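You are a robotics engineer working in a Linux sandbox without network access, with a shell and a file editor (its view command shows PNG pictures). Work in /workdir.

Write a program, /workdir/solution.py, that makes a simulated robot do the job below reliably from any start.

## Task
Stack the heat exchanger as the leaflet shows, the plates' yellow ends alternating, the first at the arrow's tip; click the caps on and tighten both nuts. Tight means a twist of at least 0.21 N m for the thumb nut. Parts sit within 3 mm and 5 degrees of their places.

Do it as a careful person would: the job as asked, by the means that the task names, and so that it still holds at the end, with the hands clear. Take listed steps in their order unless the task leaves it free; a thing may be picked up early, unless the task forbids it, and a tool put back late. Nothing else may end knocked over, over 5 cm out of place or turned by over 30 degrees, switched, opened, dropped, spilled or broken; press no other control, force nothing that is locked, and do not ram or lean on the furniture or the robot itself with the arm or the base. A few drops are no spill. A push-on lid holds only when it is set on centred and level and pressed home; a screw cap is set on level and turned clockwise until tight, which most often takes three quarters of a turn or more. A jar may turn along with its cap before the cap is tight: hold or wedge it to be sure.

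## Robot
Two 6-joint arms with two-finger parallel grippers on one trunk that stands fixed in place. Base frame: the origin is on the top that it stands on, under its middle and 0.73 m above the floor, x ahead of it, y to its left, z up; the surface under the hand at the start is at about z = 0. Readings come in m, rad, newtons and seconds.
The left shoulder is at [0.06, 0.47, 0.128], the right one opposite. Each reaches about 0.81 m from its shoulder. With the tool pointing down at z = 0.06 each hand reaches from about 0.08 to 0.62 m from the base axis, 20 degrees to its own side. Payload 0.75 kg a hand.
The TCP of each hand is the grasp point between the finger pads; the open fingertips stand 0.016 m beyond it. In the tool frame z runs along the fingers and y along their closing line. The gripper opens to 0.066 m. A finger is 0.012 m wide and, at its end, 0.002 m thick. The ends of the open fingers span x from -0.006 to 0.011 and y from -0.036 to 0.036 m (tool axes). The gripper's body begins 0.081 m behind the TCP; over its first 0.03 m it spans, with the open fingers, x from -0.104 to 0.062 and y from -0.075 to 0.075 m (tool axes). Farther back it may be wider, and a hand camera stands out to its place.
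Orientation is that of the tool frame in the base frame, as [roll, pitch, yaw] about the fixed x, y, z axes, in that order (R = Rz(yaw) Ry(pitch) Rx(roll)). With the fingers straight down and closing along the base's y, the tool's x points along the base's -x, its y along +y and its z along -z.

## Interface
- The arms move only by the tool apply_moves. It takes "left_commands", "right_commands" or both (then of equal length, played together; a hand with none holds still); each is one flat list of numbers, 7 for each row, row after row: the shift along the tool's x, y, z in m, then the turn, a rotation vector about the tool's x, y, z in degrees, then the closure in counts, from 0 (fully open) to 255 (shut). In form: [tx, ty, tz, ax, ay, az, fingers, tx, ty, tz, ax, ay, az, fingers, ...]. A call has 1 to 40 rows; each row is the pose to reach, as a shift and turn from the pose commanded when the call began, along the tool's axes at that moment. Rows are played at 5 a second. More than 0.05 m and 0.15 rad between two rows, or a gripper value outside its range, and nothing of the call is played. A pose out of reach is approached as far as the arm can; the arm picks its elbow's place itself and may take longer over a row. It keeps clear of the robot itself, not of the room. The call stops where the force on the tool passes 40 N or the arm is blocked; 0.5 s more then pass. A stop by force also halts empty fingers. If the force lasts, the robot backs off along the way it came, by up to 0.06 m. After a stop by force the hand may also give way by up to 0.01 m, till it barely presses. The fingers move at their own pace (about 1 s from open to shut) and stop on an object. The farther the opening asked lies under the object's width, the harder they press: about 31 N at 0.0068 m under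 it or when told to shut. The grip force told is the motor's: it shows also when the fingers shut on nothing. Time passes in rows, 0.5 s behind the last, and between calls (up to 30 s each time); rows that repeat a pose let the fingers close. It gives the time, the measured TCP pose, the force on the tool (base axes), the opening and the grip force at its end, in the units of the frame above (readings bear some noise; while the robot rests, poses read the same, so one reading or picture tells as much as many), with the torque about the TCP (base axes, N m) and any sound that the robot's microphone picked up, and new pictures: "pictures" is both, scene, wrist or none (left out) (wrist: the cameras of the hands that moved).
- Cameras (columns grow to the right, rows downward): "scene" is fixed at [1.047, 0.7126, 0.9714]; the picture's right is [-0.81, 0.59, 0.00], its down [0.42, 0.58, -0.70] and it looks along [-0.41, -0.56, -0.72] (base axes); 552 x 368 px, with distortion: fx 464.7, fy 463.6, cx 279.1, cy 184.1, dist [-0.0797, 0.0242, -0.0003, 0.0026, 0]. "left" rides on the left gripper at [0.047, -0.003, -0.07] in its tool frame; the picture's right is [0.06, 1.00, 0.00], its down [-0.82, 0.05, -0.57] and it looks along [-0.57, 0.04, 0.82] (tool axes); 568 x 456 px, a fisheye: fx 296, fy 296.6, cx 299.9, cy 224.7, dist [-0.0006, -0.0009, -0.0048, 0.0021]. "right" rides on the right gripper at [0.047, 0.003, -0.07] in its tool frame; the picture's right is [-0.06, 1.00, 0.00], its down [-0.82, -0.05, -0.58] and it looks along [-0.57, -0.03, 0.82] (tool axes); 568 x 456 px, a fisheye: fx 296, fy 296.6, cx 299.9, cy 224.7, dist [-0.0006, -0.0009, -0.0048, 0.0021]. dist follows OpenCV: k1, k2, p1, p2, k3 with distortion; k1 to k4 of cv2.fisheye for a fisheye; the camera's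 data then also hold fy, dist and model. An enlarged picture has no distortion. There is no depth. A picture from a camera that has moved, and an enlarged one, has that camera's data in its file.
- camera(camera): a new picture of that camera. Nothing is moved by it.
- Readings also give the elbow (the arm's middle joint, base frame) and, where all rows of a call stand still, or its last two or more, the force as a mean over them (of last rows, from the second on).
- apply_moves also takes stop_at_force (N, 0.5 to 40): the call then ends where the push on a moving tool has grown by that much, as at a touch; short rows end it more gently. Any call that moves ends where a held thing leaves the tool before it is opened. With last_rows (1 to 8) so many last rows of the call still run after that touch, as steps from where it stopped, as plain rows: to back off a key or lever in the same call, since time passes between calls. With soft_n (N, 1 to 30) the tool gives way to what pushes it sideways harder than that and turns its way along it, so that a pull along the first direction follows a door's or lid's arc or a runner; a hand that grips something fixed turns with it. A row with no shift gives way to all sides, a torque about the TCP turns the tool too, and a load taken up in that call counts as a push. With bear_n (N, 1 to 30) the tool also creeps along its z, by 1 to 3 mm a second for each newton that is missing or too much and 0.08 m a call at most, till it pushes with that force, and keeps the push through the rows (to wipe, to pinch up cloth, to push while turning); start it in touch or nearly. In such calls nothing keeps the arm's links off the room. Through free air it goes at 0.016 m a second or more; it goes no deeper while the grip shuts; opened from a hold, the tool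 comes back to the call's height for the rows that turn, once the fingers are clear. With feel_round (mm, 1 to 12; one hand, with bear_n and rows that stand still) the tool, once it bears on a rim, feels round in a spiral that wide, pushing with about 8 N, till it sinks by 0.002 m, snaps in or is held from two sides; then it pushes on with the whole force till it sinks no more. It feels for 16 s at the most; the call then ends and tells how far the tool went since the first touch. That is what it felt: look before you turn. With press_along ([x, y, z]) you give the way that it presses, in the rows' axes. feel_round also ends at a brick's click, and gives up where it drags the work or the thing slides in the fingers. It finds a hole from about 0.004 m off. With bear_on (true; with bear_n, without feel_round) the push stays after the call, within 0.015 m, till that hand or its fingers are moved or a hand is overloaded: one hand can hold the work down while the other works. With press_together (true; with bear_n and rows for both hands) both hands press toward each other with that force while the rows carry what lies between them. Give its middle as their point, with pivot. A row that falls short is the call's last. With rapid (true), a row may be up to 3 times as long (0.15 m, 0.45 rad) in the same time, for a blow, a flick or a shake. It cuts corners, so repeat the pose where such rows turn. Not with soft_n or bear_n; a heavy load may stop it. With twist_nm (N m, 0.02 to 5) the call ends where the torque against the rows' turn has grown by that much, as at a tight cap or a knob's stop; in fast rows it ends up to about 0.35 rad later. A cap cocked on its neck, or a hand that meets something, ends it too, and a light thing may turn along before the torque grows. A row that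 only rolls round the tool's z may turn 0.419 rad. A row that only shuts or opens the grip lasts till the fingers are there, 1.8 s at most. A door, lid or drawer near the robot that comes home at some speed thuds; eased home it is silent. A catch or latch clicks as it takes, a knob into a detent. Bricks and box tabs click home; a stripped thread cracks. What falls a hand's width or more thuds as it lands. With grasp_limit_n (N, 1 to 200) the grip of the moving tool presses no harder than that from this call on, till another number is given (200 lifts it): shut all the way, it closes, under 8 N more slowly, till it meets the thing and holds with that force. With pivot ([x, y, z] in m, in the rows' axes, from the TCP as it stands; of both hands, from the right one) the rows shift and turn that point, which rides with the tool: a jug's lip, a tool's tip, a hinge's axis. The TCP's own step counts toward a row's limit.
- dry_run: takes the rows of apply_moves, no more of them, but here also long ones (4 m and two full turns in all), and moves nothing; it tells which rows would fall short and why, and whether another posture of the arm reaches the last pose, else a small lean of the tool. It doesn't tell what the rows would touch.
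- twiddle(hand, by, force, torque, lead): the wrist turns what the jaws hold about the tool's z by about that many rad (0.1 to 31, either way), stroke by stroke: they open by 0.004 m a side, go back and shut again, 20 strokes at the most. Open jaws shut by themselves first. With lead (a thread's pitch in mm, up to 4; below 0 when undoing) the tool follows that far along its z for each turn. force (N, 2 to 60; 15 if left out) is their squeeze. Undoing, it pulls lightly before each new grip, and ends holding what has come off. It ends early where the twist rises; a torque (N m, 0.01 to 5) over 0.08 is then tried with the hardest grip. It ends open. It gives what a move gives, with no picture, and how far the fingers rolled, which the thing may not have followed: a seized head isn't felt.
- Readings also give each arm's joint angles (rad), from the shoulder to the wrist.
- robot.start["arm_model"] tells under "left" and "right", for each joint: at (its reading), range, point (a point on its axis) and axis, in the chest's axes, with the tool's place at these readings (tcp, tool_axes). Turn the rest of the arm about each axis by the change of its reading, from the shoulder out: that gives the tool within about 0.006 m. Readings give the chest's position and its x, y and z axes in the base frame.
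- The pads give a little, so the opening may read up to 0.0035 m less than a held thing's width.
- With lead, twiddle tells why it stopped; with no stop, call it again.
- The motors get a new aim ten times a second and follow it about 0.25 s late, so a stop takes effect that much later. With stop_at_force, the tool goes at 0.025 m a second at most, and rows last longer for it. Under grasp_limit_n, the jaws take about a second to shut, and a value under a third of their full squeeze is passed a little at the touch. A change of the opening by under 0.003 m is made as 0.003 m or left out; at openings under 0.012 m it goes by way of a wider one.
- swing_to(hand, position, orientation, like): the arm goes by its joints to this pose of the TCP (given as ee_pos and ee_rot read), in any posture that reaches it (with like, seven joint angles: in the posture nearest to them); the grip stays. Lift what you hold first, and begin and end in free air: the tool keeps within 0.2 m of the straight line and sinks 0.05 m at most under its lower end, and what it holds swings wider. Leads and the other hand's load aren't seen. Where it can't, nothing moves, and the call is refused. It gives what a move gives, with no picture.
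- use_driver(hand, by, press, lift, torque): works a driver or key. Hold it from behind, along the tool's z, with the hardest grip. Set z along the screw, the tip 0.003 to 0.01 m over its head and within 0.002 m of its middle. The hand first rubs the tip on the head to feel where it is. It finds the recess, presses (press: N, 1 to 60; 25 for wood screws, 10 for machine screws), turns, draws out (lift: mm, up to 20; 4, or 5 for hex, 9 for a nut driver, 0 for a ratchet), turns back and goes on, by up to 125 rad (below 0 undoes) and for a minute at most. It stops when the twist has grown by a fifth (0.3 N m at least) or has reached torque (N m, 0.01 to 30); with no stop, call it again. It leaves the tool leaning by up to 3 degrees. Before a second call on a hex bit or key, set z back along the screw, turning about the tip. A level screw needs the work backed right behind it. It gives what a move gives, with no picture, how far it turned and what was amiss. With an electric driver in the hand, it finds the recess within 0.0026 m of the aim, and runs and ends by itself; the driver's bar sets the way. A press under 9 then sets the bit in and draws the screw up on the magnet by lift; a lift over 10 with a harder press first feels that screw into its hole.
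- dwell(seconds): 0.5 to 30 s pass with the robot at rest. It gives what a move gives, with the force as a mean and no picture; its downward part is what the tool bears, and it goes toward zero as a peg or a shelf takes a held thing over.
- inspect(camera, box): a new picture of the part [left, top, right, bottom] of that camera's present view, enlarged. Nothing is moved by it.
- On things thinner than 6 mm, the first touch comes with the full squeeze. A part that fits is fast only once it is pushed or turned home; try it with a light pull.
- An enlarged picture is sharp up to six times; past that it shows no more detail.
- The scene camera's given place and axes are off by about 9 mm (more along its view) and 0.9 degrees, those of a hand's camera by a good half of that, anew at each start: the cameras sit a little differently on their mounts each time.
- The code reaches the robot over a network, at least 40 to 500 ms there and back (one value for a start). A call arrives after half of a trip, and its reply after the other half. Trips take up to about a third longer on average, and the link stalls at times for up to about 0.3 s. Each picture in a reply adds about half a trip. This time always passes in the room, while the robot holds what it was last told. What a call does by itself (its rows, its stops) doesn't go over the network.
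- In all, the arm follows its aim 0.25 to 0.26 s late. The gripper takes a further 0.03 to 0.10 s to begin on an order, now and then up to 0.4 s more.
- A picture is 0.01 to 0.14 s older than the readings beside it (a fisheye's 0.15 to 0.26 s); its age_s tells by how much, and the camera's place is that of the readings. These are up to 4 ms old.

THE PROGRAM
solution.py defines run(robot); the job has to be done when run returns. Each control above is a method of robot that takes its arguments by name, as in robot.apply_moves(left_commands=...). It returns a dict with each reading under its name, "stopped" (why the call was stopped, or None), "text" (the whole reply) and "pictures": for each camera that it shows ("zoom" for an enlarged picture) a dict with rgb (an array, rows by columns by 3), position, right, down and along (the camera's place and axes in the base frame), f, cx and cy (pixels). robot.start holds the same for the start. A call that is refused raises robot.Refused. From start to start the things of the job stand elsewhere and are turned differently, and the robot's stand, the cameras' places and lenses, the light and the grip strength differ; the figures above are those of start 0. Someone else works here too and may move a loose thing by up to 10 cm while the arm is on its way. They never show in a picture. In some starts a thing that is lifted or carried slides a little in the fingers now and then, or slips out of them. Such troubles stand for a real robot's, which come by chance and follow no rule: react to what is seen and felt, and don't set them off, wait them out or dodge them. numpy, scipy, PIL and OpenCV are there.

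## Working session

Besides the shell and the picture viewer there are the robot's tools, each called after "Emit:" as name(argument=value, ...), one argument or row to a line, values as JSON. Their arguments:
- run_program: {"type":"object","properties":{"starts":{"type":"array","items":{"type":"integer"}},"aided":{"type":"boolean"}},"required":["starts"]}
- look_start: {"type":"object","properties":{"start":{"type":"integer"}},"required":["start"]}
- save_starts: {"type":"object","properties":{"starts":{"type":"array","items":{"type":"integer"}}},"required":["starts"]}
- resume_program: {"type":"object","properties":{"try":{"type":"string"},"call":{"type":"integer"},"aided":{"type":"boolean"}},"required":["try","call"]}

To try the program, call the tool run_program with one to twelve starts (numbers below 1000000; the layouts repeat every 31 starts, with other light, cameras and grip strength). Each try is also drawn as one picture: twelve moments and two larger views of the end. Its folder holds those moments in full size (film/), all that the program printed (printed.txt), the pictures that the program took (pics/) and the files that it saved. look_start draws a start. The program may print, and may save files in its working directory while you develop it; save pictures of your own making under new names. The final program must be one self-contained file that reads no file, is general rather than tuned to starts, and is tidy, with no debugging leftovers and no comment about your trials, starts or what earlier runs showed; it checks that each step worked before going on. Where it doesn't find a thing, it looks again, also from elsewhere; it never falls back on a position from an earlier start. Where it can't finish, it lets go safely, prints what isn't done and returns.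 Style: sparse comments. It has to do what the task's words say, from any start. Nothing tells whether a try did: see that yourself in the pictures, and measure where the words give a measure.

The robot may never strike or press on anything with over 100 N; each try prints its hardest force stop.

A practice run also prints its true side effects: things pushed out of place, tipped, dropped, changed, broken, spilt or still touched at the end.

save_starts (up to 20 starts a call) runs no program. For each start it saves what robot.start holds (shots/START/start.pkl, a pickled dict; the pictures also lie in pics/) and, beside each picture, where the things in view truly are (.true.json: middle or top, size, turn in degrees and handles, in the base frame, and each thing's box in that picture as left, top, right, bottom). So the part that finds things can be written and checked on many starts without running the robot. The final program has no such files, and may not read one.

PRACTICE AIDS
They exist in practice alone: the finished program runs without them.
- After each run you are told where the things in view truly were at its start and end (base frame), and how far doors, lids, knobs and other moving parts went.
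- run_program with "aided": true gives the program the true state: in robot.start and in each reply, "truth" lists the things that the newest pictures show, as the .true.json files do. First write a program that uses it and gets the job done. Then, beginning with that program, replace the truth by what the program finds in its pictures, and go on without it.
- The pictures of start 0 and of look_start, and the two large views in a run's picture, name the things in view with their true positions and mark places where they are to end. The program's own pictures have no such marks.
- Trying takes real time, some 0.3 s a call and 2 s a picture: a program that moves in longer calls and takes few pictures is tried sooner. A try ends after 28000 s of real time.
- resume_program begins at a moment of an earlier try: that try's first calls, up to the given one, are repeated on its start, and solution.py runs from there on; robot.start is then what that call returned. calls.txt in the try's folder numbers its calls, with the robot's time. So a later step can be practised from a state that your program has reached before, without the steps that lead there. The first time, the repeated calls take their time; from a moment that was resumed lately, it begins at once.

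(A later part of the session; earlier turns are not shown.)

```bash
cd /workdir; cat src/p2_vision.py
```

```text
# ---------------------------------------------------------------- the parts' shapes

PLATES = 9
HOLES = np.array([[70 * MM, 0, 0], [-70 * MM, 0, 0]])
PORTS = np.array([[x * 37 * MM, y * 14 * MM, 0] for x in (1, -1) for y in (1, -1)])
ROD_HEIGHT, ROD_RADIUS = 89 * MM, 4 * MM
NOZZLE_HEIGHT = 14 * MM

# Colour weights that fall across an edge, from inside to outside. ANY takes every contrast.
DARK, BLUE, YELLOW = (-0.3, -0.5, -0.2), (-0.7, 0, 0.7), (0.4, 0.3, -0.7)
RED, ORANGE, ANY = (0.8, -0.5, -0.3), (0.7, 0, -0.7), (0, 0, 0)


def marks(points, along, outward, colour, half):
    """Outline samples; half > 0 makes them the middle of a line of that half width."""
    columns = [np.broadcast_to(np.array(c, float), (len(points), 3)) for c in (points, along, outward, colour)]
    return np.hstack(columns + [np.full((len(points), 1), half)])


def stroke(a, b, colour, half=0.0, outward=None, pitch=2.5 * MM):
    a, b = np.array(a, float), np.array(b, float)
    length = np.linalg.norm(b - a)
    count = max(2, int(length / pitch))
    along = (b - a) / length
    points = a + (np.arange(count)[:, None] + 0.5) / count * (b - a)
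    return marks(points, along, np.cross(along, Z) if outward is None else outward, colour, half)


def ring(centre, radius, colour, half=0.0, count=24):
    angles = np.arange(count) * 2 * np.pi / count
    outward = np.c_[np.cos(angles), np.sin(angles), np.zeros(count)]
    return marks(centre + radius * outward, np.cross(Z, outward), outward, colour, half)


def facing(outline, eye):
    return ((eye - outline[:, :3]) * outline[:, 6:9]).sum(1) > 0


def flanks(centre, radius, low, high, eye, colour, pitch=1.5 * MM):
    """The two silhouette lines of an upright cylinder."""
    toward = (eye - centre)[:2]
    if np.linalg.norm(toward) < 1.6 * radius:
        return np.empty((0, 13))
    lines = []
    for side in (-1, 1):
        angle = np.arctan2(toward[1], toward[0]) + side * np.arccos(radius / np.linalg.norm(toward))
        outward = np.array([np.cos(angle), np.sin(angle), 0])
        foot = centre + radius * outward
        lines.append(stroke(foot + low * Z, foot + high * Z, colour, outward=outward, pitch=pitch))
    return np.vstack(lines)


def behind_posts(points, eye, centres, radius, height):
    """Which points are hidden by upright cylinders that stand on z = 0."""
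    sight = eye - points
    reach = np.clip((height - points[:, 2]) / np.maximum(sight[:, 2], 1e-6), 0, 1)
    hidden = np.zeros(len(points), bool)
    for centre in centres:
        offset = (centre - points)[:, :2]
        share = np.clip((offset * sight[:, :2]).sum(1) / (sight[:, :2] ** 2).sum(1), 0, reach)
        hidden |= np.linalg.norm(offset - share[:, None] * sight[:, :2], axis=1) < radius
    return hidden


def slab_outline(length, width, height, eye, bevel=0.0):
    corners = np.array([(1, -1, 0), (1, 1, 0), (-1, 1, 0), (-1, -1, 0)]) * (length / 2, width / 2, 0)
    outline = np.vstack([stroke(corners[i - 1], corners[i], BLUE, pitch=3 * MM) for i in range(4)])
    outline[:, 2] = np.where(facing(outline, eye), bevel - height, -bevel)
    return outline


def plate_print():
    gasket, chevrons = [], []
    for s in (-1, 1):
        gasket += [stroke(np.array([s * 53.9, -22, 0]) * MM, np.array([s * 53.9, 22, 0]) * MM, DARK, 1.25 * MM),
                   stroke(np.array([-51, s * 24.7, 0]) * MM, np.array([51, s * 24.7, 0]) * MM, DARK, 1.25 * MM)]
        chevrons += [stroke(np.array([x - 1.9, s * 3, 0]) * MM, np.array([x - 11.4, s * 18, 0]) * MM, DARK, MM)
                     for x in np.arange(6) * 7.5 - 11.7]
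    return np.vstack(gasket + [ring(port, 7.75 * MM, DARK, MM) for port in PORTS]), np.vstack(chevrons)


GASKET, CHEVRONS = plate_print()


def plate_outline(eye, rough):
    return GASKET if rough else np.vstack([GASKET, CHEVRONS])


def base_outline(eye, rough):
    arrow = np.array([(40, 0, 0), (9.6, 16, 0), (9.6, 5.8, 0), (-40, 5.8, 0),
                      (-40, -5.8, 0), (9.6, -5.8, 0), (9.6, -16, 0)]) * MM
    rim = slab_outline(176 * MM, 64 * MM, 14 * MM, eye, 0.5 * MM)
    flat = np.vstack([stroke(arrow[i - 1], arrow[i], YELLOW, pitch=1.5 * MM) for i in range(7)]
                     + [rim if rough else rim[~facing(rim, eye)]])
    outline = [flat[~behind_posts(flat[:, :3], eye, HOLES, 5 * MM, ROD_HEIGHT)]]
    for hole in HOLES[:0 if rough else 2]:
        tip = ring(hole + ROD_HEIGHT * Z, 3 * MM, ANY)
        outline += [flanks(hole, ROD_RADIUS, 5 * MM, ROD_HEIGHT - 3 * MM, eye, ANY, 3 * MM), tip]
    return np.vstack(outline)


def cover_outline(eye, rough):
    flat = np.vstack([slab_outline(160 * MM, 54 * MM, 10 * MM, eye)] + [ring(hole, 4.75 * MM, DARK) for hole in HOLES])
    flat = flat[~behind_posts(flat[:, :3], eye, PORTS, 8.5 * MM, NOZZLE_HEIGHT)]
    rims = [ring(port + NOZZLE_HEIGHT * Z, 5 * MM, DARK) for port in PORTS]
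    return np.vstack([flat] + rims)


def drum_outline(radius, height, bevel, colour, eye):
    """Silhouette of an upright cylinder whose top is at z = 0."""
    top = ring(-bevel * Z, radius, colour, count=48)
    foot = ring(-height * Z, radius, colour, count=48)
    return np.vstack([top[~facing(top, eye)], foot[facing(foot, eye)],
                      flanks(np.zeros(3), radius, MM - height, -bevel - MM, eye, colour)])


def cap_outline(eye, rough):
    return drum_outline(11 * MM, 18 * MM, 1.3 * MM, RED, eye)


def sleeve_outline(eye, rough):
    return drum_outline(9 * MM, 26 * MM, 0.3 * MM, DARK, eye)


def nut_outline(eye, rough):
    bore = ring(np.zeros(3), 4.4 * MM, np.negative(ORANGE), count=36)
    return np.vstack([drum_outline(14.3 * MM, 13.5 * MM, 0.5 * MM, ORANGE, eye), bore])


def finger_outline(eye, rough):
    far, near = np.array([TIP_X - TIP_HALF, 0, TIP_Z]), np.array([TIP_X + TIP_HALF, 0, TIP_Z])
    back = near + 2 * MM * Y
    edges = np.vstack([stroke(far, near, DARK, outward=-Y, pitch=0.4 * MM),
                       stroke(far, far + np.array([-5, 0.9, -20]) * MM, DARK, outward=-Y, pitch=MM),
                       stroke(back, back + np.array([5, 8.4, -20]) * MM, DARK, outward=X, pitch=MM)])
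    pair = [edges.copy(), edges.copy()]
    for outline, side in zip(pair, finger_frames(OPEN_GAP)):
        outline[:, :3] = carry(side, outline[:, :3])
        outline[:, [4, 7]] *= side[1, 1]
    return np.vstack(pair)


def ramp(value, low, high):
    return np.clip((value - low) / (high - low), 0, 1)


def likeness(kind, rgb):
    """How well each pixel of a view from above suits the kind of part."""
    r, g, b = np.moveaxis(rgb.astype(np.float32) + 4, -1, 0)
    grey = (r + g + b) / 3
    if kind in ("plate", "sleeve"):
        width = 13 if kind == "plate" else 25
        darkness = 1 - grey / cv2.morphologyEx(grey, cv2.MORPH_CLOSE, np.ones((width, width), np.uint8))
        return ramp(darkness, 0.05, 0.5) if kind == "plate" else ramp(darkness, 0.2, 0.45) * ramp(r / b, 2.2, 1.6)
    if kind == "cap":
        return ramp(r / g, 1.3, 1.7) * ramp((g - b) / (r - b + 1e-3), 0.4, 0.25)
    if kind == "nut":
        return ramp(r / b, 1.8, 2.8) * ramp((g - b) / (r - b + 1e-3), 0.25, 0.4)
    return ramp(b / r, 1.1, 1.5)


class Kind:
    def __init__(self, name, outline, size, rest, least_score):
        self.name, self.outline, self.least_score = name, outline, least_score
        self.length, self.width, self.height = np.array(size) * MM
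        self.rest = rest * MM  # height of its top over the mat, as laid out
        self.round = self.length == self.width

    def stencil(self, x, y):
        """Where the part's likeness is high, and where it is low."""
        if self.round:
            radius = np.hypot(x, y) - self.width / 2
            return radius < 0, (radius > 6 * MM) & (radius < 16 * MM)
        edge = np.maximum(np.abs(x) - self.length / 2, np.abs(y) - self.width / 2)
        if self.name != "plate":
            return edge < -3 * MM, (edge > 3 * MM) & (edge < 12 * MM)
        port = np.hypot(np.abs(x) - PORTS[0, 0], np.abs(y) - PORTS[0, 1])
        gasket = np.abs(np.maximum(np.abs(x) - 53.9 * MM, np.abs(y) - 24.7 * MM))
        return (port < 8 * MM) | (gasket < 1.2 * MM), (edge < 0) & (port > 11 * MM) & (gasket > 4 * MM) & (np.abs(x) > 28 * MM)


BASE = Kind("base", base_outline, (176, 64, 14), 14, 0.6)
PLATE = Kind("plate", plate_outline, (160, 54, 4), 13, 0.62)
COVER = Kind("cover", cover_outline, (160, 54, 10), 19, 0.6)
CAP = Kind("cap", cap_outline, (22, 22, 18), 18, 0.7)
SLEEVE = Kind("sleeve", sleeve_outline, (18, 18, 26), 26, 0.7)
NUT = Kind("nut", nut_outline, (29, 29, 14), 14, 0.65)


# ---------------------------------------------------------------- vision

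class Sighting:
    def __init__(self, pose, score, share):
        self.pose = pose
        self.score = score  # share of the visible outline that was matched
        self.share = share  # share of the outline that was visible


class Picture:
    """A hand camera's picture, plain or enlarged, with the tool and camera poses it was taken from."""

    def __init__(self, data, tool, mount, gap):
        self.data, self.tool, self.pose, self.gap = data, tool, tool @ mount, gap
        self.rgb = np.ascontiguousarray(data["rgb"])
        self.smooth = cv2.GaussianBlur(self.rgb.astype(np.float32), (0, 0), 0.7)
        self.focal = np.array([data["f"], data.get("fy", data["f"])])
        self.centre = np.array([data["cx"], data["cy"]])
        self.fisheye = data.get("model") == "fisheye"

    def project(self, local):
        if not self.fisheye:
            return local[..., :2] / np.maximum(local[..., 2:], 1e-4) * self.focal + self.centre
        radius = np.linalg.norm(local[..., :2], axis=-1, keepdims=True) + 1e-12
        angle = np.arctan2(radius, local[..., 2:])
        bent = angle * np.polyval([*self.data["dist"][::-1], 1], angle ** 2)
        return local[..., :2] * bent / radius * self.focal + self.centre

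    def pixels(self, points):
        return self.project(carry(inverse(self.pose), points))

    def shows(self, points, border=4, fingers=True):
        pixels = self.pixels(points)
        seen = ((pixels > border) & (pixels < np.array(self.rgb.shape[1::-1]) - 1 - border)).all(-1)
        if self.fisheye:
            seen &= np.linalg.norm((pixels - self.centre) / self.focal, axis=-1) < 1.05
        for side in finger_frames(self.gap) if fingers else ():
            to_finger = np.linalg.inv(self.tool @ side)
            seen &= ~FINGER.hides(carry(to_finger, self.pose[:3, 3]), carry(to_finger, points), 0.8 * MM)
        return seen

    def sample(self, pixels):
        pixels = pixels.astype(np.float32)
        return cv2.remap(self.smooth, pixels[..., 0], pixels[..., 1], cv2.INTER_CUBIC)

    def match(self, outline, pose, reach):
        """Looks for each mark along its normal. Gives where it is, the normal and whether it was found."""
        points = outline[:, :3]
        pixels, along, out = (self.pixels(carry(pose, points + 1e-4 * d)) for d in (0, outline[:, 3:6], outline[:, 6:9]))
        normal = (along - pixels)[:, ::-1] * (-1, 1)
        normal /= np.linalg.norm(normal, axis=1, keepdims=True) + 1e-12
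        scale = ((out - pixels) * normal).sum(1) * 1e4
        normal *= np.where(scale < 0, -1, 1)[:, None]
        is_line = outline[:, 12] > 0
        half = np.where(is_line, np.maximum(np.abs(scale) * outline[:, 12], 0.9), 0)
        steps = np.linspace(-reach, reach, 2 * int(2 * reach) + 1)

        def fall(offset):
            spots = pixels[:, None] + (steps + offset[:, None])[..., None] * normal[:, None]
            change = self.sample(spots - 0.8 * normal[:, None]) - self.sample(spots + 0.8 * normal[:, None])
            weighted = (change * outline[:, None, 9:12]).sum(-1)
            return np.where(outline[:, 9:12].any(1)[:, None], weighted, np.linalg.norm(change, axis=-1) / 2)

        response = fall(half)
        if is_line.any():
            rise = -fall(-half)
            both = np.minimum((response + rise) / 2, 3 * np.minimum(response, rise))
            response = np.where(is_line[:, None], both, response)
        best = np.clip((response * np.exp(-0.5 * (steps / reach) ** 2)).argmax(1), 1, len(steps) - 2)
        before, peak, after = (response[np.arange(len(best)), best + k] for k in (-1, 0, 1))
        fine = np.clip(0.5 * (before - after) / np.minimum(before - 2 * peak + after, -1e-6), -1, 1)
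        offset = steps[best] + fine * (steps[1] - steps[0])
        return pixels + offset[:, None] * normal, normal, peak > 5

    def fit(self, shape, guess, spread, reach, fingers=True):
        """Moves the guess until the shape's outline lies on the picture's edges."""
        pose = guess
        per_metre = self.focal[0] / np.linalg.norm(guess[:3, 3] - self.pose[:3, 3])
        close = max(0.8, 0.25 * MM * per_metre)
        for share in (1, 0.8, 0.55, 0.35, 0.2, 0, 0):
            window = max(share * reach * per_metre, 2.2 * close)
            whole = shape(carry(inverse(pose), self.pose[:3, 3]), share > 0.5 and reach > 2.5 * MM)
            outline = whole[self.shows(carry(pose, whole[:, :3]), fingers=fingers)]
            if len(outline) < 16:
                return Sighting(guess, 0.0, 0.0)
            targets, normals, found = self.match(outline, pose, window)

            def misfit(candidate):
                return ((self.pixels(carry(candidate, outline[:, :3])) - targets) * normals).sum(1)

            slope = np.array([misfit(pose @ nudge(1e-5 * e)) - misfit(pose) for e in np.eye(6)]).T * 1e5
            error, drift, step = misfit(pose), difference(guess, pose), np.zeros(6)
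            for _ in range(5):
                weight = found / (1 + ((error + slope @ step) / (0.25 * window)) ** 2) / (1.5 * close) ** 2
                step = -np.linalg.solve((slope.T * weight) @ slope + np.diag(spread ** -2.0),
                                        (slope.T * weight) @ error + drift / spread ** 2)
            pose = pose @ nudge(step)
        return Sighting(pose, np.mean(found & (np.abs(misfit(pose)) < close)), len(outline) / len(whole))

    def candidates(self, kind, height, pixel=2 * MM, extent=0.26):
        """Rough poses of things that look like the kind, from a view from above at that height."""
        axis = np.arange(-extent, extent, pixel)
        middle = self.pose[:3, 3] + self.pose[:3, 2] * 0.1
        grid = np.stack(np.broadcast_arrays(middle[0] + axis, middle[1] + axis[:, None], height), -1)
        seen = self.shows(grid)
        if seen.sum() < 100:
            return []
        view = np.clip(self.sample(self.pixels(grid)), 0, 255)
        view[~seen] = np.median(view[seen], axis=0)
        fitness = cv2.GaussianBlur(likeness(kind.name, view) * seen, (0, 0), 0.8).astype(np.float32)
        count = int((kind.length / 2 + 18 * MM) / pixel)
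        x, y = np.meshgrid(*[np.arange(-count, count + 1) * pixel] * 2)
        yaws = np.arange(0, 180, 180 if kind.round else 4) * DEG
        scores = []
        for yaw in yaws:
            high, low = kind.stencil(x * np.cos(yaw) + y * np.sin(yaw), y * np.cos(yaw) - x * np.sin(yaw))
            kernel = (high / high.sum() - low / low.sum()).astype(np.float32)
            scores.append(cv2.filter2D(fitness, -1, kernel, borderType=cv2.BORDER_CONSTANT))
        best, which = np.max(scores, axis=0), np.argmax(scores, axis=0)
        poses = []
        while len(poses) < 7 and best.max() > (0.25 if kind is PLATE else 0.35):
            row, column = np.unravel_index(best.argmax(), best.shape)
            poses.append(level(grid[row, column], yaws[which[row, column]]))
            cv2.circle(best, (int(column), int(row)), int(0.8 * kind.width / pixel), 0, -1)
        return poses

    def locate(self, kind, guess, rough=False):
        """The part near the guess, or None."""
        if kind.round:
            spread = np.r_[6 * MM, 6 * MM, (4 if rough else 0.7) * MM, np.full(3, 0.5 * DEG)]
            starts = [guess]
        else:
            spread = np.r_[np.full(3, 15 * MM), np.full(3, 5 * DEG)]
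            starts = [guess] if kind is COVER else [guess, guess @ turn(2, np.pi)]
        best = None
        for start in starts:
            sighting = self.fit(kind.outline, start, spread, 6 * MM)
            if sighting.score > 0.25:
                sighting = self.fit(kind.outline, sighting.pose, spread, 2 * MM)
            if best is None or sighting.score > best.score:
                best = sighting
        return best if best.score > kind.least_score and best.share > 0.45 else None

    def detect(self, kind, mat, rough=False):
        height = mat + kind.rest - (kind.height / 2 if kind.round else 0)
        found = []
        for guess in self.candidates(kind, height):
            guess[2, 3] = mat + kind.rest
            sighting = self.locate(kind, guess, rough)
            if sighting and all(apart(sighting.pose, other.pose) > 0.6 * kind.width for other in found):
                found.append(sighting)
        return found
```

```bash
cd /workdir; cat src/p3_arm.py; cat src/p4_calib.py
```

```text
# ---------------------------------------------------------------- the arms

UPPER_ARM, FOREARM, HAND_LENGTH = np.array([0.06, 0, 0.3]), 0.3, 0.1997
FULL_REACH = np.linalg.norm(UPPER_ARM) + FOREARM
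EASY_REACH = FULL_REACH - 16 * MM
LOWEST_ANGLES = np.array([-3.0, -1.7, 0.3, -3.0, 0.25, -3.0])
HIGHEST_ANGLES = np.array([3.0, 1.2, 3.0, 3.0, 2.15, 3.0])
# Each joint's friction: where it rests relative to its command after rising or falling.
JOINT_LAG = np.array([[-1.5, 4, 0, -4.5, -4.5, -4.5], [3.5, 45, 14, 1.5, 4.5, 4]]) * 1e-3
# Unknowns of an arm: joint offsets, give under gravity, camera shift and turn, and their likely sizes.
CALIBRATION_SPREAD = np.r_[np.full(6, 0.03), np.full(4, 0.02), np.full(3, 6 * MM), np.full(3, 0.012)]


class Trouble(Exception):
    """A step failed; it may be tried again."""


class Arm:
    """Moves one hand to true poses, allowing for joint offsets and friction."""

    def __init__(self, robot, side):
        self.robot, self.side = robot, side
        self.sign = 1 if side == "left" else -1
        self.shoulder = np.add(robot.start["chest position"], robot.start["arm_model"][side]["point"][1])
        self.calibration = np.zeros(len(CALIBRATION_SPREAD))
        self.lag = JOINT_LAG.copy()
        self.closure = 0
        self.take(robot.start)
        self.given_mount = inverse(self.forward(self.angles)) @ camera_frame(robot.start["pictures"][side])
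        self.lose_command()

    def forward(self, q):
        upper = (turn(2, q[0]) @ turn(1, q[1]))[:3, :3]
        fore = upper @ turn(1, q[2])[:3, :3]
        hand = fore @ (turn(2, q[3]) @ turn(1, q[4]) @ turn(2, q[5]))[:3, :3]
        return frame(hand, self.shoulder + upper @ UPPER_ARM + FOREARM * fore[:, 2] + HAND_LENGTH * hand[:, 2])

    def wrist(self, tool):
        return tool[:3, 3] - HAND_LENGTH * tool[:3, 2] - self.shoulder

    def stretch(self, tool):
        return np.linalg.norm(self.wrist(tool))

    def solve(self, tool):
        wrist, upper = self.wrist(tool), np.linalg.norm(UPPER_ARM)
        bend = np.arccos(np.clip((wrist @ wrist - upper ** 2 - FOREARM ** 2) / (2 * upper * FOREARM), -1, 1))
        rise = np.arctan2(np.hypot(*wrist[:2]), wrist[2]) - np.arctan2(FOREARM * np.sin(bend), upper + FOREARM * np.cos(bend))
        crank, swing = np.arctan2(UPPER_ARM[0], UPPER_ARM[2]), np.arctan2(wrist[1], wrist[0])
        hand = (turn(2, swing) @ turn(1, rise + bend))[:3, :3].T @ tool[:3, :3]
        return np.array([swing, rise - crank, bend + crank, np.arctan2(hand[1, 2], hand[0, 2]),
                         np.arccos(np.clip(hand[2, 2], -1, 1)), np.arctan2(hand[2, 1], -hand[2, 0])])

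    def reaches(self, tool, most=EASY_REACH):
        if self.stretch(tool) > most:
            return False
        q = self.solve(tool)
        return bool(((q > LOWEST_ANGLES) & (q < HIGHEST_ANGLES)).all())

    def joint_errors(self, q, calibration):
        fore = q[1] + q[2]
        levers = [0.5 * (np.sin(q[1] + 0.2) + np.sin(fore)) - 0.85, np.sin(fore) - 1,
                  np.sin(q[3]) * np.sin(q[4]) * np.sin(fore), np.sin(fore + q[4])]
        return calibration[:6] + np.r_[0, calibration[6:10] * levers, 0]

    def true_tool(self, q, calibration=None):
        return self.forward(q + self.joint_errors(q, self.calibration if calibration is None else calibration))

    def mount(self, calibration=None):
        return self.given_mount @ nudge((self.calibration if calibration is None else calibration)[10:])

    def angles_for(self, tool):
        q = self.solve(tool)
        return q - self.joint_errors(q, self.calibration)

    @property
    def tool(self):
        return self.true_tool(self.angles)

    def take(self, reply):
        self.reply = reply
        rotation = Rotation.from_euler("xyz", reply[self.side + "_ee_rot"]).as_matrix()
        self.angles = self.solve(frame(rotation, reply[self.side + "_ee_pos"]))
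        self.gap = reply[self.side + "_finger_gap"]
        self.force = np.array(reply.get(self.side + "_mean force", reply[self.side + "_contact_force"]))

    def lose_command(self):
        """The commanded pose is not reported; after a stop it can only be estimated."""
        self.command, self.in_step = self.forward(self.angles - self.lag.mean(0)), False

    def regain_command(self):
        """Commands the present pose absolutely. Needs free air."""
        goal = self.forward(self.angles - self.lag.mean(0))
        try:
            self.take(self.robot.swing_to(hand=self.side, position=goal[:3, 3].tolist(),
                                          orientation=Rotation.from_matrix(goal[:3, :3]).as_euler("xyz").tolist(),
                                          like=list(self.reply[self.side + "_joint angles"])))
            self.command, self.in_step = goal, not self.reply["stopped"]
        except self.robot.Refused:
            pass

    def play(self, commands, **options):
        """Sends commanded poses as rows. False if the robot cut the move short."""
        rows, last = [], self.command
        for pose in commands:
            step = difference(last, pose)
            count = int(max(np.linalg.norm(step[:3]) / 0.048, np.linalg.norm(step[3:]) / 0.145)) + 1
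            rows += [last @ nudge(step * k / count) for k in range(1, count + 1)]
            last = pose
        while rows:
            steps = [difference(self.command, pose) for pose in rows[:40]]
            steps = list(itertools.takewhile(lambda s: np.linalg.norm(s[3:]) < 2.9, steps))
            flat = [float(v) for s in steps for v in (*s[:3], *s[3:] / DEG, self.closure)]
            self.take(self.robot.apply_moves(**{self.side + "_commands": flat}, **options))
            if self.reply["stopped"]:
                print(f"{self.side} arm stopped: {self.reply['stopped']}")
                self.lose_command()
                return False
            self.command, rows = rows[len(steps) - 1], rows[len(steps):]
        return True

    def follow(self, path, learn=True, **options):
        """Goes through true tool poses, leading each joint by its friction."""
        band, commands, anchor = 1.5e-3, [], self.angles
        for tool in path:
            q = self.angles_for(tool)
            anchor = np.clip(anchor, q - band, q + band)
            way = (q - anchor) / band
            commands.append(self.forward(q - self.lag.mean(0) + way * (self.lag[1] - self.lag[0]) / 2))
        moved = np.abs(q - self.angles) > 4e-3
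        if not self.play(commands + commands[-1:] * 2, **options):
            return False
        if learn and self.in_step:
            miss = np.clip(self.angles - q, -8e-3, 8e-3) * moved
            self.lag += miss * np.array([0.15 + 0.15 * (way > 0.9), 0.15 + 0.15 * (way < -0.9)])
        return True

    def move(self, goal, speed=0.1, **options):
        """Straight move with a gentle start and end."""
        start = self.tool
        step = difference(start, goal)
        seconds = max(np.linalg.norm(step[:3]) / speed, np.linalg.norm(step[3:]) / 0.4)
        return self.follow([start @ nudge(step * s) for s in eased(seconds)], **options)

    def settle(self, goal, tolerance, points=np.zeros((1, 3)), rise=1.5 * MM, tries=8):
        """Repeats small moves until the given points of the tool are in place. Gives the sideways miss."""
        for attempt in range(tries + 1):
            miss = carry(self.tool, points) - carry(goal, points)
            sideways = np.linalg.norm(miss[:, :2], axis=1).max()
            print(f"   settle {attempt} {np.round(miss * 1e3, 1).tolist()}")  # DBG2
            allowed = tolerance * (1 + 0.06 * attempt)
            if attempt == tries or sideways < allowed and np.abs(miss[:, 2]).max() < rise:
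                return sideways
            if not self.move(goal):
                raise Trouble("the arm was stopped")

    def pulled_in(self, tool):
        """The pose, drawn toward the shoulder as far as reach demands."""
        wrist = self.wrist(tool)
        excess = np.hypot(*wrist[:2]) - np.sqrt(max(EASY_REACH ** 2 - wrist[2] ** 2, 0.01))
        return shift(*(-max(excess, 0) * wrist[:2] / np.hypot(*wrist[:2]))) @ tool

    def travel(self, goal, height):
        """Rises to the height, swings round the shoulder with the load level, and comes down on the goal."""
        def polar(tool):
            offset = tool[:3, 3] - self.shoulder
            swing, heading = np.arctan2(offset[1], offset[0]), np.arctan2(-tool[0, 1], tool[1, 1])
            lean = Rotation.from_matrix(tool[:3, :3].T @ hand_pose((0, 0, 0), heading)[:3, :3]).as_rotvec()
            roll = self.solve(tool)[5]
            return np.r_[swing, np.hypot(*offset[:2]), tool[2, 3], wrap(heading - swing + roll) - roll, lean]

        def pose(v):
            position = (*(self.shoulder[:2] + v[1] * np.array([np.cos(v[0]), np.sin(v[0])])), v[2])
            return hand_pose(position, v[0] + v[3]) @ nudge(np.r_[0, 0, 0, -v[4:]])

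        start, end = polar(self.tool), polar(goal)
        stops = [start] + [np.r_[v[:2], max(v[2], height), v[3:]] for v in (start, end)] + [end]
        path = []
        for a, b in zip(stops, stops[1:]):
            step = b - a
            seconds = max(np.linalg.norm(step[:3] * (0.55, 1, 1)) / 0.13,
                          np.linalg.norm(np.r_[step[0] + step[3], step[4:]]) / 0.45)
            if seconds > 0.02:
                path += [self.pulled_in(pose(a + step * s)) for s in eased(seconds)]
        if not self.follow(path + [goal]):
            raise Trouble("the arm was stopped on its way")

    def set_gap(self, gap, **options):
        """Works the fingers while the arm holds still."""
        self.closure = int(np.clip(255 * (1 - gap / OPEN_GAP), 0, 255))
        return self.play([self.command] * 3, **options)

    def look(self, around=None, radius=0.0):
        """A new picture; with a point, enlarged about it."""
        if around is None:
            data = self.robot.camera(camera=self.side)["pictures"][self.side]
            self.lens = data
        else:
            plain = Picture(self.lens, self.tool, self.mount(), self.gap)
            half = np.clip(radius * plain.focal[0] / np.linalg.norm(around - plain.pose[:3, 3]), 48, 150)
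            middle = np.clip(plain.pixels(around), half, np.array(plain.rgb.shape[1::-1]) - half)
            box = [int(v) for v in (*(middle - half), *(middle + half))]
            data = self.robot.inspect(camera=self.side, box=box)["pictures"]["zoom"]
        angles = self.solve(camera_frame(data) @ inverse(self.given_mount))
        picture = Picture(data, self.true_tool(angles), self.mount(), self.gap)
        picture.arm, picture.angles = self, angles
        print(f"   look {self.side} drift {np.round(difference(self.tool, picture.tool) * 1e3, 1)}")  # DBG2
        debug_picture(picture)  # DBG
        return picture


def camera_frame(data):
    u, _, v = np.linalg.svd(np.array([data["right"], data["down"], data["along"]]).T)
    return frame(u @ v, data["position"])


def eased(seconds):
    """Shares of the way at five rows a second."""
    count = max(1, int(np.ceil(5 * seconds)))
    if count > 2:
        count += 2
    pace = np.minimum(np.minimum(np.arange(count) + 1, np.arange(count, 0, -1)), 3.0)
    return np.cumsum(pace) / pace.sum()


# ---------------------------------------------------------------- calibration

def landmark_points(kind):
    corners = np.array([(x * kind.length / 3, y * kind.width / 2, 0) for x in (-1, 1) for y in (-1, 1)])
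    return np.vstack([corners, HOLES + ROD_HEIGHT * Z]) if kind is BASE else corners


def fingertip_pixels(pictures):
    """Corners of the open fingertips: they are what stays dark in all of the hand's pictures."""
    first = pictures[0]
    brightest = np.percentile([p.rgb for p in pictures], 75, axis=0).astype(np.uint8)
    picture = Picture({**first.data, "rgb": brightest}, np.eye(4), first.arm.given_mount, OPEN_GAP)
    spread = np.r_[np.full(3, 6 * MM), np.full(3, 0.7 * DEG)]
    starts = [shift(x, y) for x, y in itertools.product((0, -6 * MM, 6 * MM), repeat=2)]
    best = max((picture.fit(finger_outline, start, spread, 5 * MM, fingers=False) for start in starts),
               key=lambda sighting: sighting.score)
    print(f"   fingers {np.round(difference(np.eye(4), best.pose) * 1e3, 1)} {best.score:.2f}")  # DBG
    if best.score < 0.6:
        raise Trouble("the fingertips can't be made out")
    return picture.pixels(carry(best.pose, FINGERTIPS))


FINGERTIPS = np.array([(TIP_X + x * TIP_HALF, y * OPEN_GAP / 2, TIP_Z) for x in (-1, 1) for y in (-1, 1)])


def calibrate(arms, views):
    """Fits the arms' unknowns so that each level part is seen at one place in all the views.

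    A view is (picture, kind, the part's pose in the camera's frame).
    """
    landmarks, sightings = [], []
    for picture, kind, local in views:
        pose = picture.arm.true_tool(picture.angles) @ picture.arm.mount() @ local
        known = [i for i, (other, place) in enumerate(landmarks) if other is kind and apart(place, pose) < 35 * MM]
        if not known:
            landmarks.append((kind, level(pose[:3, 3], yaw_of(pose))))
        index = known[0] if known else len(landmarks) - 1
        if kind is COVER and np.cos(yaw_of(pose) - yaw_of(landmarks[index][1])) < 0:
            local = local @ turn(2, np.pi)
        points = landmark_points(kind)
        sightings.append((picture, index, points, picture.project(carry(local, points))))
    pictures = list(dict.fromkeys(picture for picture, _, _ in views))
    own = {arm: [p for p in pictures if p.arm is arm] for arm in arms}
    tips = {arm: fingertip_pixels(own[arm]) for arm in arms}
    size = len(CALIBRATION_SPREAD)

    def misfit(x):
        values = dict(zip(arms, x[:len(arms) * size].reshape(-1, size)))
        mat, moves = x[len(arms) * size], x[len(arms) * size + 1:].reshape(-1, 4)
        places = [level((*(place[:2, 3] + move[:2]), mat + kind.rest + move[2]), yaw_of(place) + move[3])
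                  for (kind, place), move in zip(landmarks, moves)]
        mounts = {arm: arm.mount(values[arm]) for arm in arms}
        eyes = {p: inverse(p.arm.true_tool(p.angles, values[p.arm]) @ mounts[p.arm]) for p in pictures}
        errors = [(p.project(carry(eyes[p] @ places[i], points)) - pixels).ravel() for p, i, points, pixels in sightings]
        errors += [2 * (own[arm][0].project(carry(inverse(mounts[arm]), FINGERTIPS)) - tips[arm]).ravel() for arm in arms]
        errors += [0.5 * values[arm] / CALIBRATION_SPREAD for arm in arms]
        return np.concatenate(errors + [moves[:, 2] / (0.5 * MM)])

    guess = np.r_[np.concatenate([arm.calibration for arm in arms]), 0.01, np.zeros(4 * len(landmarks))]
    for loss in ("soft_l1", "cauchy"):
        result = least_squares(misfit, guess, x_scale=0.01, loss=loss, max_nfev=25)
        guess = result.x
    for arm, values in zip(arms, guess[:len(arms) * size].reshape(-1, size)):
        arm.calibration = values
        print(f"   calibration {arm.side} {np.round(values * 1e3, 1)}")  # DBG
    print(f"   {len(views)} views, {len(landmarks)} landmarks, misfit {np.median(np.abs(result.fun)):.2f} {np.percentile(np.abs(result.fun), 95):.2f} mat {guess[len(arms) * size]:.4f}")  # DBG
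    if np.median(np.abs(result.fun)) > 1:
        raise Trouble("the arms can't be calibrated")
    return guess[len(arms) * size]
```

```bash
cd /workdir; cat dev/build.py dev/dbg.py dev/e5.py dev/t1.py dev/mont.py; head -c 1500 runs/011_start0/printed.txt
```

```text
import sys,glob,re
mode=sys.argv[1]; extra=sys.argv[2:]
src=''.join(open(f).read() for f in sorted(glob.glob('/workdir/src/p*.py')))
lines=src.split('\n')
if mode=='final': lines=[l for l in lines if '# DBG' not in l]
elif mode=='dbg': lines=[l for l in lines if '# DBG2' not in l]
src='\n'.join(lines).rstrip()+'\n'
if mode!='final': src+='\n'+open('/workdir/dev/dbg.py').read()
for f in extra: src+='\n'+open('/workdir/dev/'+f).read()
open('/workdir/solution.py','w').write(src)
compile(src,'solution.py','exec'); print(len(src.split('\n')),'lines')
import pickle as _pk, os as _os, time as _time
np.set_printoptions(precision=2, suppress=True, linewidth=220)
_LOG = []
def debug_picture(p):
    _LOG.append(dict(data=p.data, tool=p.tool, pose=p.pose, gap=p.gap, side=p.arm.side, angles=p.angles, given=p.arm.given_mount, shoulder=p.arm.shoulder, calibration=p.arm.calibration.copy(), read=p.arm.angles.copy(), t=p.arm.reply.get('time_s')))
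    p.index = len(_LOG) - 1
def debug_save():
    _pk.dump(_LOG, open('log.pkl', 'wb'))
def run(robot):
    print(_os.getcwd(), _os.path.exists('/workdir/dev'))
    arms=[Arm(robot,s) for s in ('left','right')]
    for a in arms:
        a.regain_command()
        a.travel(hand_pose((0.38,a.sign*0.42,0.2),0),0.2)
    for a in arms:
        s=a.sign
        poses=[((0.46,.42,.17),-90,0,0),((0.46,.28,.17),-90,0,0),((0.46,.14,.17),-90,-10,0),((0.46,.04,.17),-90,-25,0),
               ((0.42,.0,.17),90,30,0),((0.42,.04,.16),90,25,0),((0.40,.25,.16),0,0,0),((0.42,.3,.13),0,25,0),((0.42,.28,.14),90,20,0),((0.44,.3,.14),150,-10,0),
               ((0.43,.27,.12),-45,0,15),((0.43,.3,.12),45,0,-15),((0.41,.3,.08),0,10,0),((0.41,.22,.08),160,20,0),((0.55,.29,.09),90,10,0),((0.56,.29,.07),150,30,0),((0.55,.16,.09),90,35,0),((0.52,.27,.08),0,0,0)]
        for p,h,l,r in poses:
            g=hand_pose((p[0],s*p[1],p[2]),s*h*DEG,l*DEG,s*r*DEG)
            if not a.reaches(g): print('unreach',p,h,l,a.stretch(g),a.solve(g)); continue
            a.travel(g,0.16 if abs(p[1])<.2 or abs(a.tool[1,3])<.2 else .12)
            print('landed',difference(a.tool,g)*1e3,'lag',a.lag*1e3)
            a.look()
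            if p[2]<.1 and p[0]>.5: a.look(np.array([.555,.325*s,.025]),.03)
        a.travel(hand_pose((0.38,a.sign*0.42,0.2),0),0.2)
    debug_save()
import sys,pickle,time
exec(open('/workdir/src/p1_geometry.py').read()+open('/workdir/src/p2_vision.py').read())
np.set_printoptions(precision=1,suppress=True,linewidth=200)
L=pickle.load(open('/workdir/runs/006_start0/log.pkl','rb'))
for e in L:
    if e['kind']!='look' or e['box'] is not None: continue
    d=list(e['r']['pictures'].values())[0];s=e['side'];r=e['last']
    u,_,v=np.linalg.svd(np.array([d['right'],d['down'],d['along']]).T);C=frame(u@v,d['position'])
    tool=frame(Rotation.from_euler('xyz',r[s+'_ee_rot']).as_matrix(),r[s+'_ee_pos'])
    p=Picture(d,tool,inverse(tool)@C,r[s+'_finger_gap']);t=time.time()
    print(e['tag'])
    for k in (PLATE,BASE,COVER,CAP,SLEEVE,NUT):
        f=p.detect(k,.012,True)
        if f: print('  ',k.name,' | '.join('%s %.0f s%.2f v%.2f'%(g.pose[:3,3]*1e3,yaw_of(g.pose)/DEG,g.score,g.share) for g in f))
    g=p.fit(finger_outline,tool,np.r_[np.full(3,6*MM),np.full(3,.7*DEG)],7*MM,fingers=False);print('   fingers',difference(tool,g.pose)*1e3,g.score,'t',round(time.time()-t,1))
import sys
from PIL import Image, ImageDraw
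def mont(files,out,cols=2,scale=1.0):
    ims=[Image.open(f).convert('RGB') for f in files]
    ims=[i.resize((int(i.width*scale),int(i.height*scale)),Image.LANCZOS) for i in ims]
    w=max(i.width for i in ims);h=max(i.height for i in ims)
    rows=(len(ims)+cols-1)//cols
    W=Image.new('RGB',(w*cols,h*rows))
    d=ImageDraw.Draw(W)
    for k,i in enumerate(ims):
        W.paste(i,(w*(k%cols),h*(k//cols))); d.text((w*(k%cols)+3,h*(k//cols)+3),files[k].split('/')[-1],fill=(255,0,255))
    W.save(out)
if __name__=='__main__':
    mont(sys.argv[3:],'/tmp/m.png',int(sys.argv[1]),float(sys.argv[2]))
/workdir/runs/011_start0 True
landed [-0.9  -0.6   0.3   3.6  -1.99 -3.8 ] lag [[-0.81  2.58 -0.54 -4.5  -4.55 -2.56]
 [ 4.34 42.49 13.73  1.5   4.41  5.8 ]]
   look left drift [ 1.  -0.4 -0.2  1.6 -2.6 -0.6]
landed [ 0.41  0.5  -1.2   0.59 -5.    1.2 ] lag [[-1.33  2.75 -0.06 -4.5  -5.18 -3.32]
 [ 3.3  42.57 14.69  1.5   4.09  4.27]]
   look left drift [ 1.2 -0.5  0.1  1.9 -1.4  0.5]
landed [ 0.52  0.5   0.11 -4.7  -3.52  5.14] lag [[-1.54  4.14 -1.26 -4.46 -3.98 -4.39]
 [ 2.88 43.27 12.29  1.57  5.29  2.13]]
   look left drift [ 1.3 -0.7 -0.1  0.4 -1.9 -0.7]
landed [-2.08 -0.7   0.51 -2.35 -7.33 -1.62] lag [[-1.16  4.78 -1.93 -3.9  -2.78 -4.03]
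 [ 3.64 43.59 10.95  2.7   7.69  2.85]]
   look left drift [ 1.4 -0.3 -0.2  1.8 -3.5 -0.6]
landed [ 2.28 -0.3  -2.61  1.18  8.6  -2.78] lag [[-1.33  5.15 -0.67 -2.25 -2.79 -3.72]
 [ 3.3  44.34 11.58  3.52  7.67  3.48]]
   look left drift [-0.1 -1.1 -0.3 -0.8 -0.8 -0.1]
landed [ 0.32 -1.7  -0.95  1.45  1.33 -6.53] lag [[-2.07  4.71  1.69 -2.18 -3.84 -2.  ]
 [ 2.93 43.45 12.76  3.56  7.15  4.34]]
   look left drift [-0.2 -1.  -0.1 -0.5 -2.  -0.5]
landed [ 0.36  0.02  4.3  -5.59 14.    0.37] lag [[-2.38  3.51  1.99 -1.29 -4.51 -2.58]
 [ 2.77 41.05 12.91  4.    5.81  4.05]]
   look left drift [-0.  -0.   0.4  0.4 -0.2  0.4]
landed [ 0.72 -0.    0.12 -2.07 -1.67 -3.25] lag [[-1.91  4.42  1.43 -1.58 -3.97 -1.33]
 [ 3.01 41.51 11.78  3.41  6.08  4.68]]
   look left drift [-0.  -0.1  0.2  0.1 -0.2  0.5]
landed [-0.43  0.91  2.93 -3.84  0.06 
```

View /workdir/start0/pics/000_scene.png

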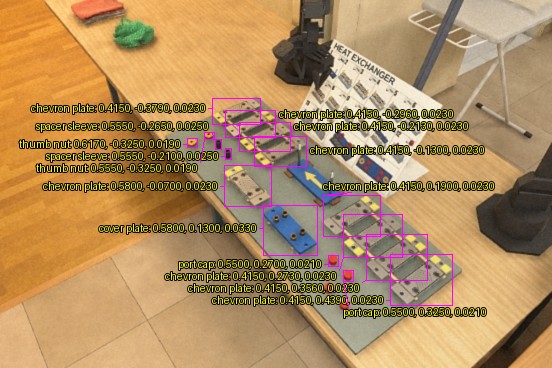

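```bash
cd /workdir; ls runs/011_start0 runs/011_start0/pics | head -80; cat start0/pics/000_left.json; python3 -c "
import pickle
d=pickle.load(open('shots/0/start.pkl','rb'))
print(d.keys()); print(d['text']); print(d['arm_model'])"
```

```text
runs/011_start0:
calls.txt
film
film.png
log.pkl
pics
printed.txt
solution.py

runs/011_start0/pics:
000_left.json
000_left.png
000_right.json
000_right.png
000_scene.json
000_scene.png
009_left.json
009_left.png
011_left.json
011_left.png
014_left.json
014_left.png
016_left.json
016_left.png
020_left.json
020_left.png
022_left.json
022_left.png
025_left.json
025_left.png
027_left.json
027_left.png
030_left.json
030_left.png
033_left.json
033_left.png
036_left.json
036_left.png
038_left.json
038_left.png
042_left.json
042_left.png
047_left.json
047_left.png
048_zoom.json
048_zoom.png
051_left.json
051_left.png
052_zoom.json
052_zoom.png
055_left.json
055_left.png
056_zoom.json
056_zoom.png
059_left.json
059_left.png
060_zoom.json
060_zoom.png
064_right.json
064_right.png
066_right.json
066_right.png
068_right.json
068_right.png
071_right.json
071_right.png
075_right.json
075_right.png
077_right.json
077_right.png
080_right.json
080_right.png
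082_right.json
082_right.png
085_right.json
085_right.png
087_right.json
087_right.png
090_right.json
090_right.png
{"position": [0.2803, 0.719, 0.2888], "right": [-0.0607, 0.9979, -0.0226], "down": [0.8322, 0.0631, 0.5508], "along": [0.5512, 0.0147, -0.8343], "f": 296.0, "cx": 299.9, "cy": 224.7, "fy": 296.6, "dist": [-0.0006, -0.0009, -0.0048, 0.0021], "model": "fisheye", "age_s": 0.234}dict_keys(['stopped', 'text', 'time_s', 'left_ee_pos', 'left_ee_rot', 'left_contact_force', 'left_torque', 'left_finger_gap', 'left_grasp_force', 'left_joint angles', 'left_elbow', 'right_ee_pos', 'right_ee_rot', 'right_contact_force', 'right_torque', 'right_finger_gap', 'right_grasp_force', 'right_joint angles', 'right_elbow', 'chest position', 'chest axes', 'pictures', 'arm_model'])
time_s: 0.0
left_ee_pos: [0.3252, 0.7194, 0.2173]
left_ee_rot: [-3.117, -0.026, 3.142]
left_contact_force: [-0.3, 0.6, 0.3]
left_torque: [-0.05, 0.04, -0.02]
left_finger_gap: 0.0661
left_grasp_force: 0.1
left_joint angles: [-0.754, 0.04, 0.0, 1.56, -0.002, 1.578, -0.754]
left_elbow: [0.112, 0.5191, 0.4251]
right_ee_pos: [0.3361, -0.1122, 0.2574]
right_ee_rot: [-3.131, -0.009, -3.14]
right_contact_force: [-0.2, 0.5, 0.0]
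right_torque: [0.01, 0.0, -0.01]
right_finger_gap: 0.0661
right_grasp_force: 0.1
right_joint angles: [0.915, 0.367, 0.0, 0.967, 0.0, 1.82, 0.911]
right_elbow: [0.159, -0.341, 0.387]
chest position: [0.0001, -0.0, 0.1282]
chest axes: [[1.0, -0.0004, 0.0], [0.0004, 1.0, 0.0], [0.0, 0.0, 1.0]]
{'left': {'at': [-0.75468, 0.03927, 0.0, 1.5598, -0.0014, 1.57865, -0.75398], 'range': [[-3.05433, 3.05433], [-1.81514, 1.22173], [0.0, 0.0], [0.03491, 3.10669], [-3.05433, 3.05433], [-1.8326, 2.19911], [-3.05433, 3.05433]], 'point': [[0.06, 0.47, -0.048], [0.06, 0.47, 0.0], [0.06, 0.47, 0.0], [0.1119, 0.5188, 0.2975], [0.2576, 0.6558, 0.2918], [0.3304, 0.7243, 0.289], [0.3276, 0.7218, 0.1843]], 'axis': [[0.0, 0.0, -1.0], [-0.685, 0.7285, 0.0], [0.0, 0.0, 0.0], [-0.685, 0.7285, 0.0], [-0.7282, -0.6847, 0.0282], [-0.685, 0.7286, 0.0014], [0.0272, 0.0237, 0.9993]], 'slides': [False, False, False, False, False, False, False], 'tcp': [0.325, 0.7195, 0.0894], 'tool_axes': [[-0.9996, -0.001, 0.0265], [-0.0017, 0.9997, -0.0237], [-0.0264, -0.0237, -0.9994]]}, 'right': {'at': [0.91385, 0.36617, 0.0, 0.96779, 0.0007, 1.8209, 0.91089], 'range': [[-3.05433, 3.05433], [-1.81514, 1.22173], [0.0, 0.0], [0.03491, 3.10669], [-3.05433, 3.05433], [-1.8326, 2.19911], [-3.05433, 3.05433]], 'point': [[0.06, -0.47, -0.048], [0.06, -0.47, 0.0], [0.06, -0.47, 0.0], [0.1596, -0.3409, 0.2588], [0.2783, -0.187, 0.3058], [0.3377, -0.11, 0.3293], [0.3368, -0.1111, 0.2245]], 'axis': [[0.0, 0.0, 1.0], [-0.7918, 0.6108, 0.0], [0.0, 0.0, 0.0], [-0.7918, 0.6108, 0.0], [0.5937, 0.7697, 0.2347], [-0.7919, 0.6106, 0.0007], [-0.0086, -0.0101, -0.9999]], 'slides': [False, False, False, False, False, False, False], 'tcp': [0.336, -0.112, 0.1295], 'tool_axes': [[-1.0, -0.0023, 0.0079], [-0.0024, 0.9999, -0.0101], [-0.0078, -0.0101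, -0.9999]]}}
```

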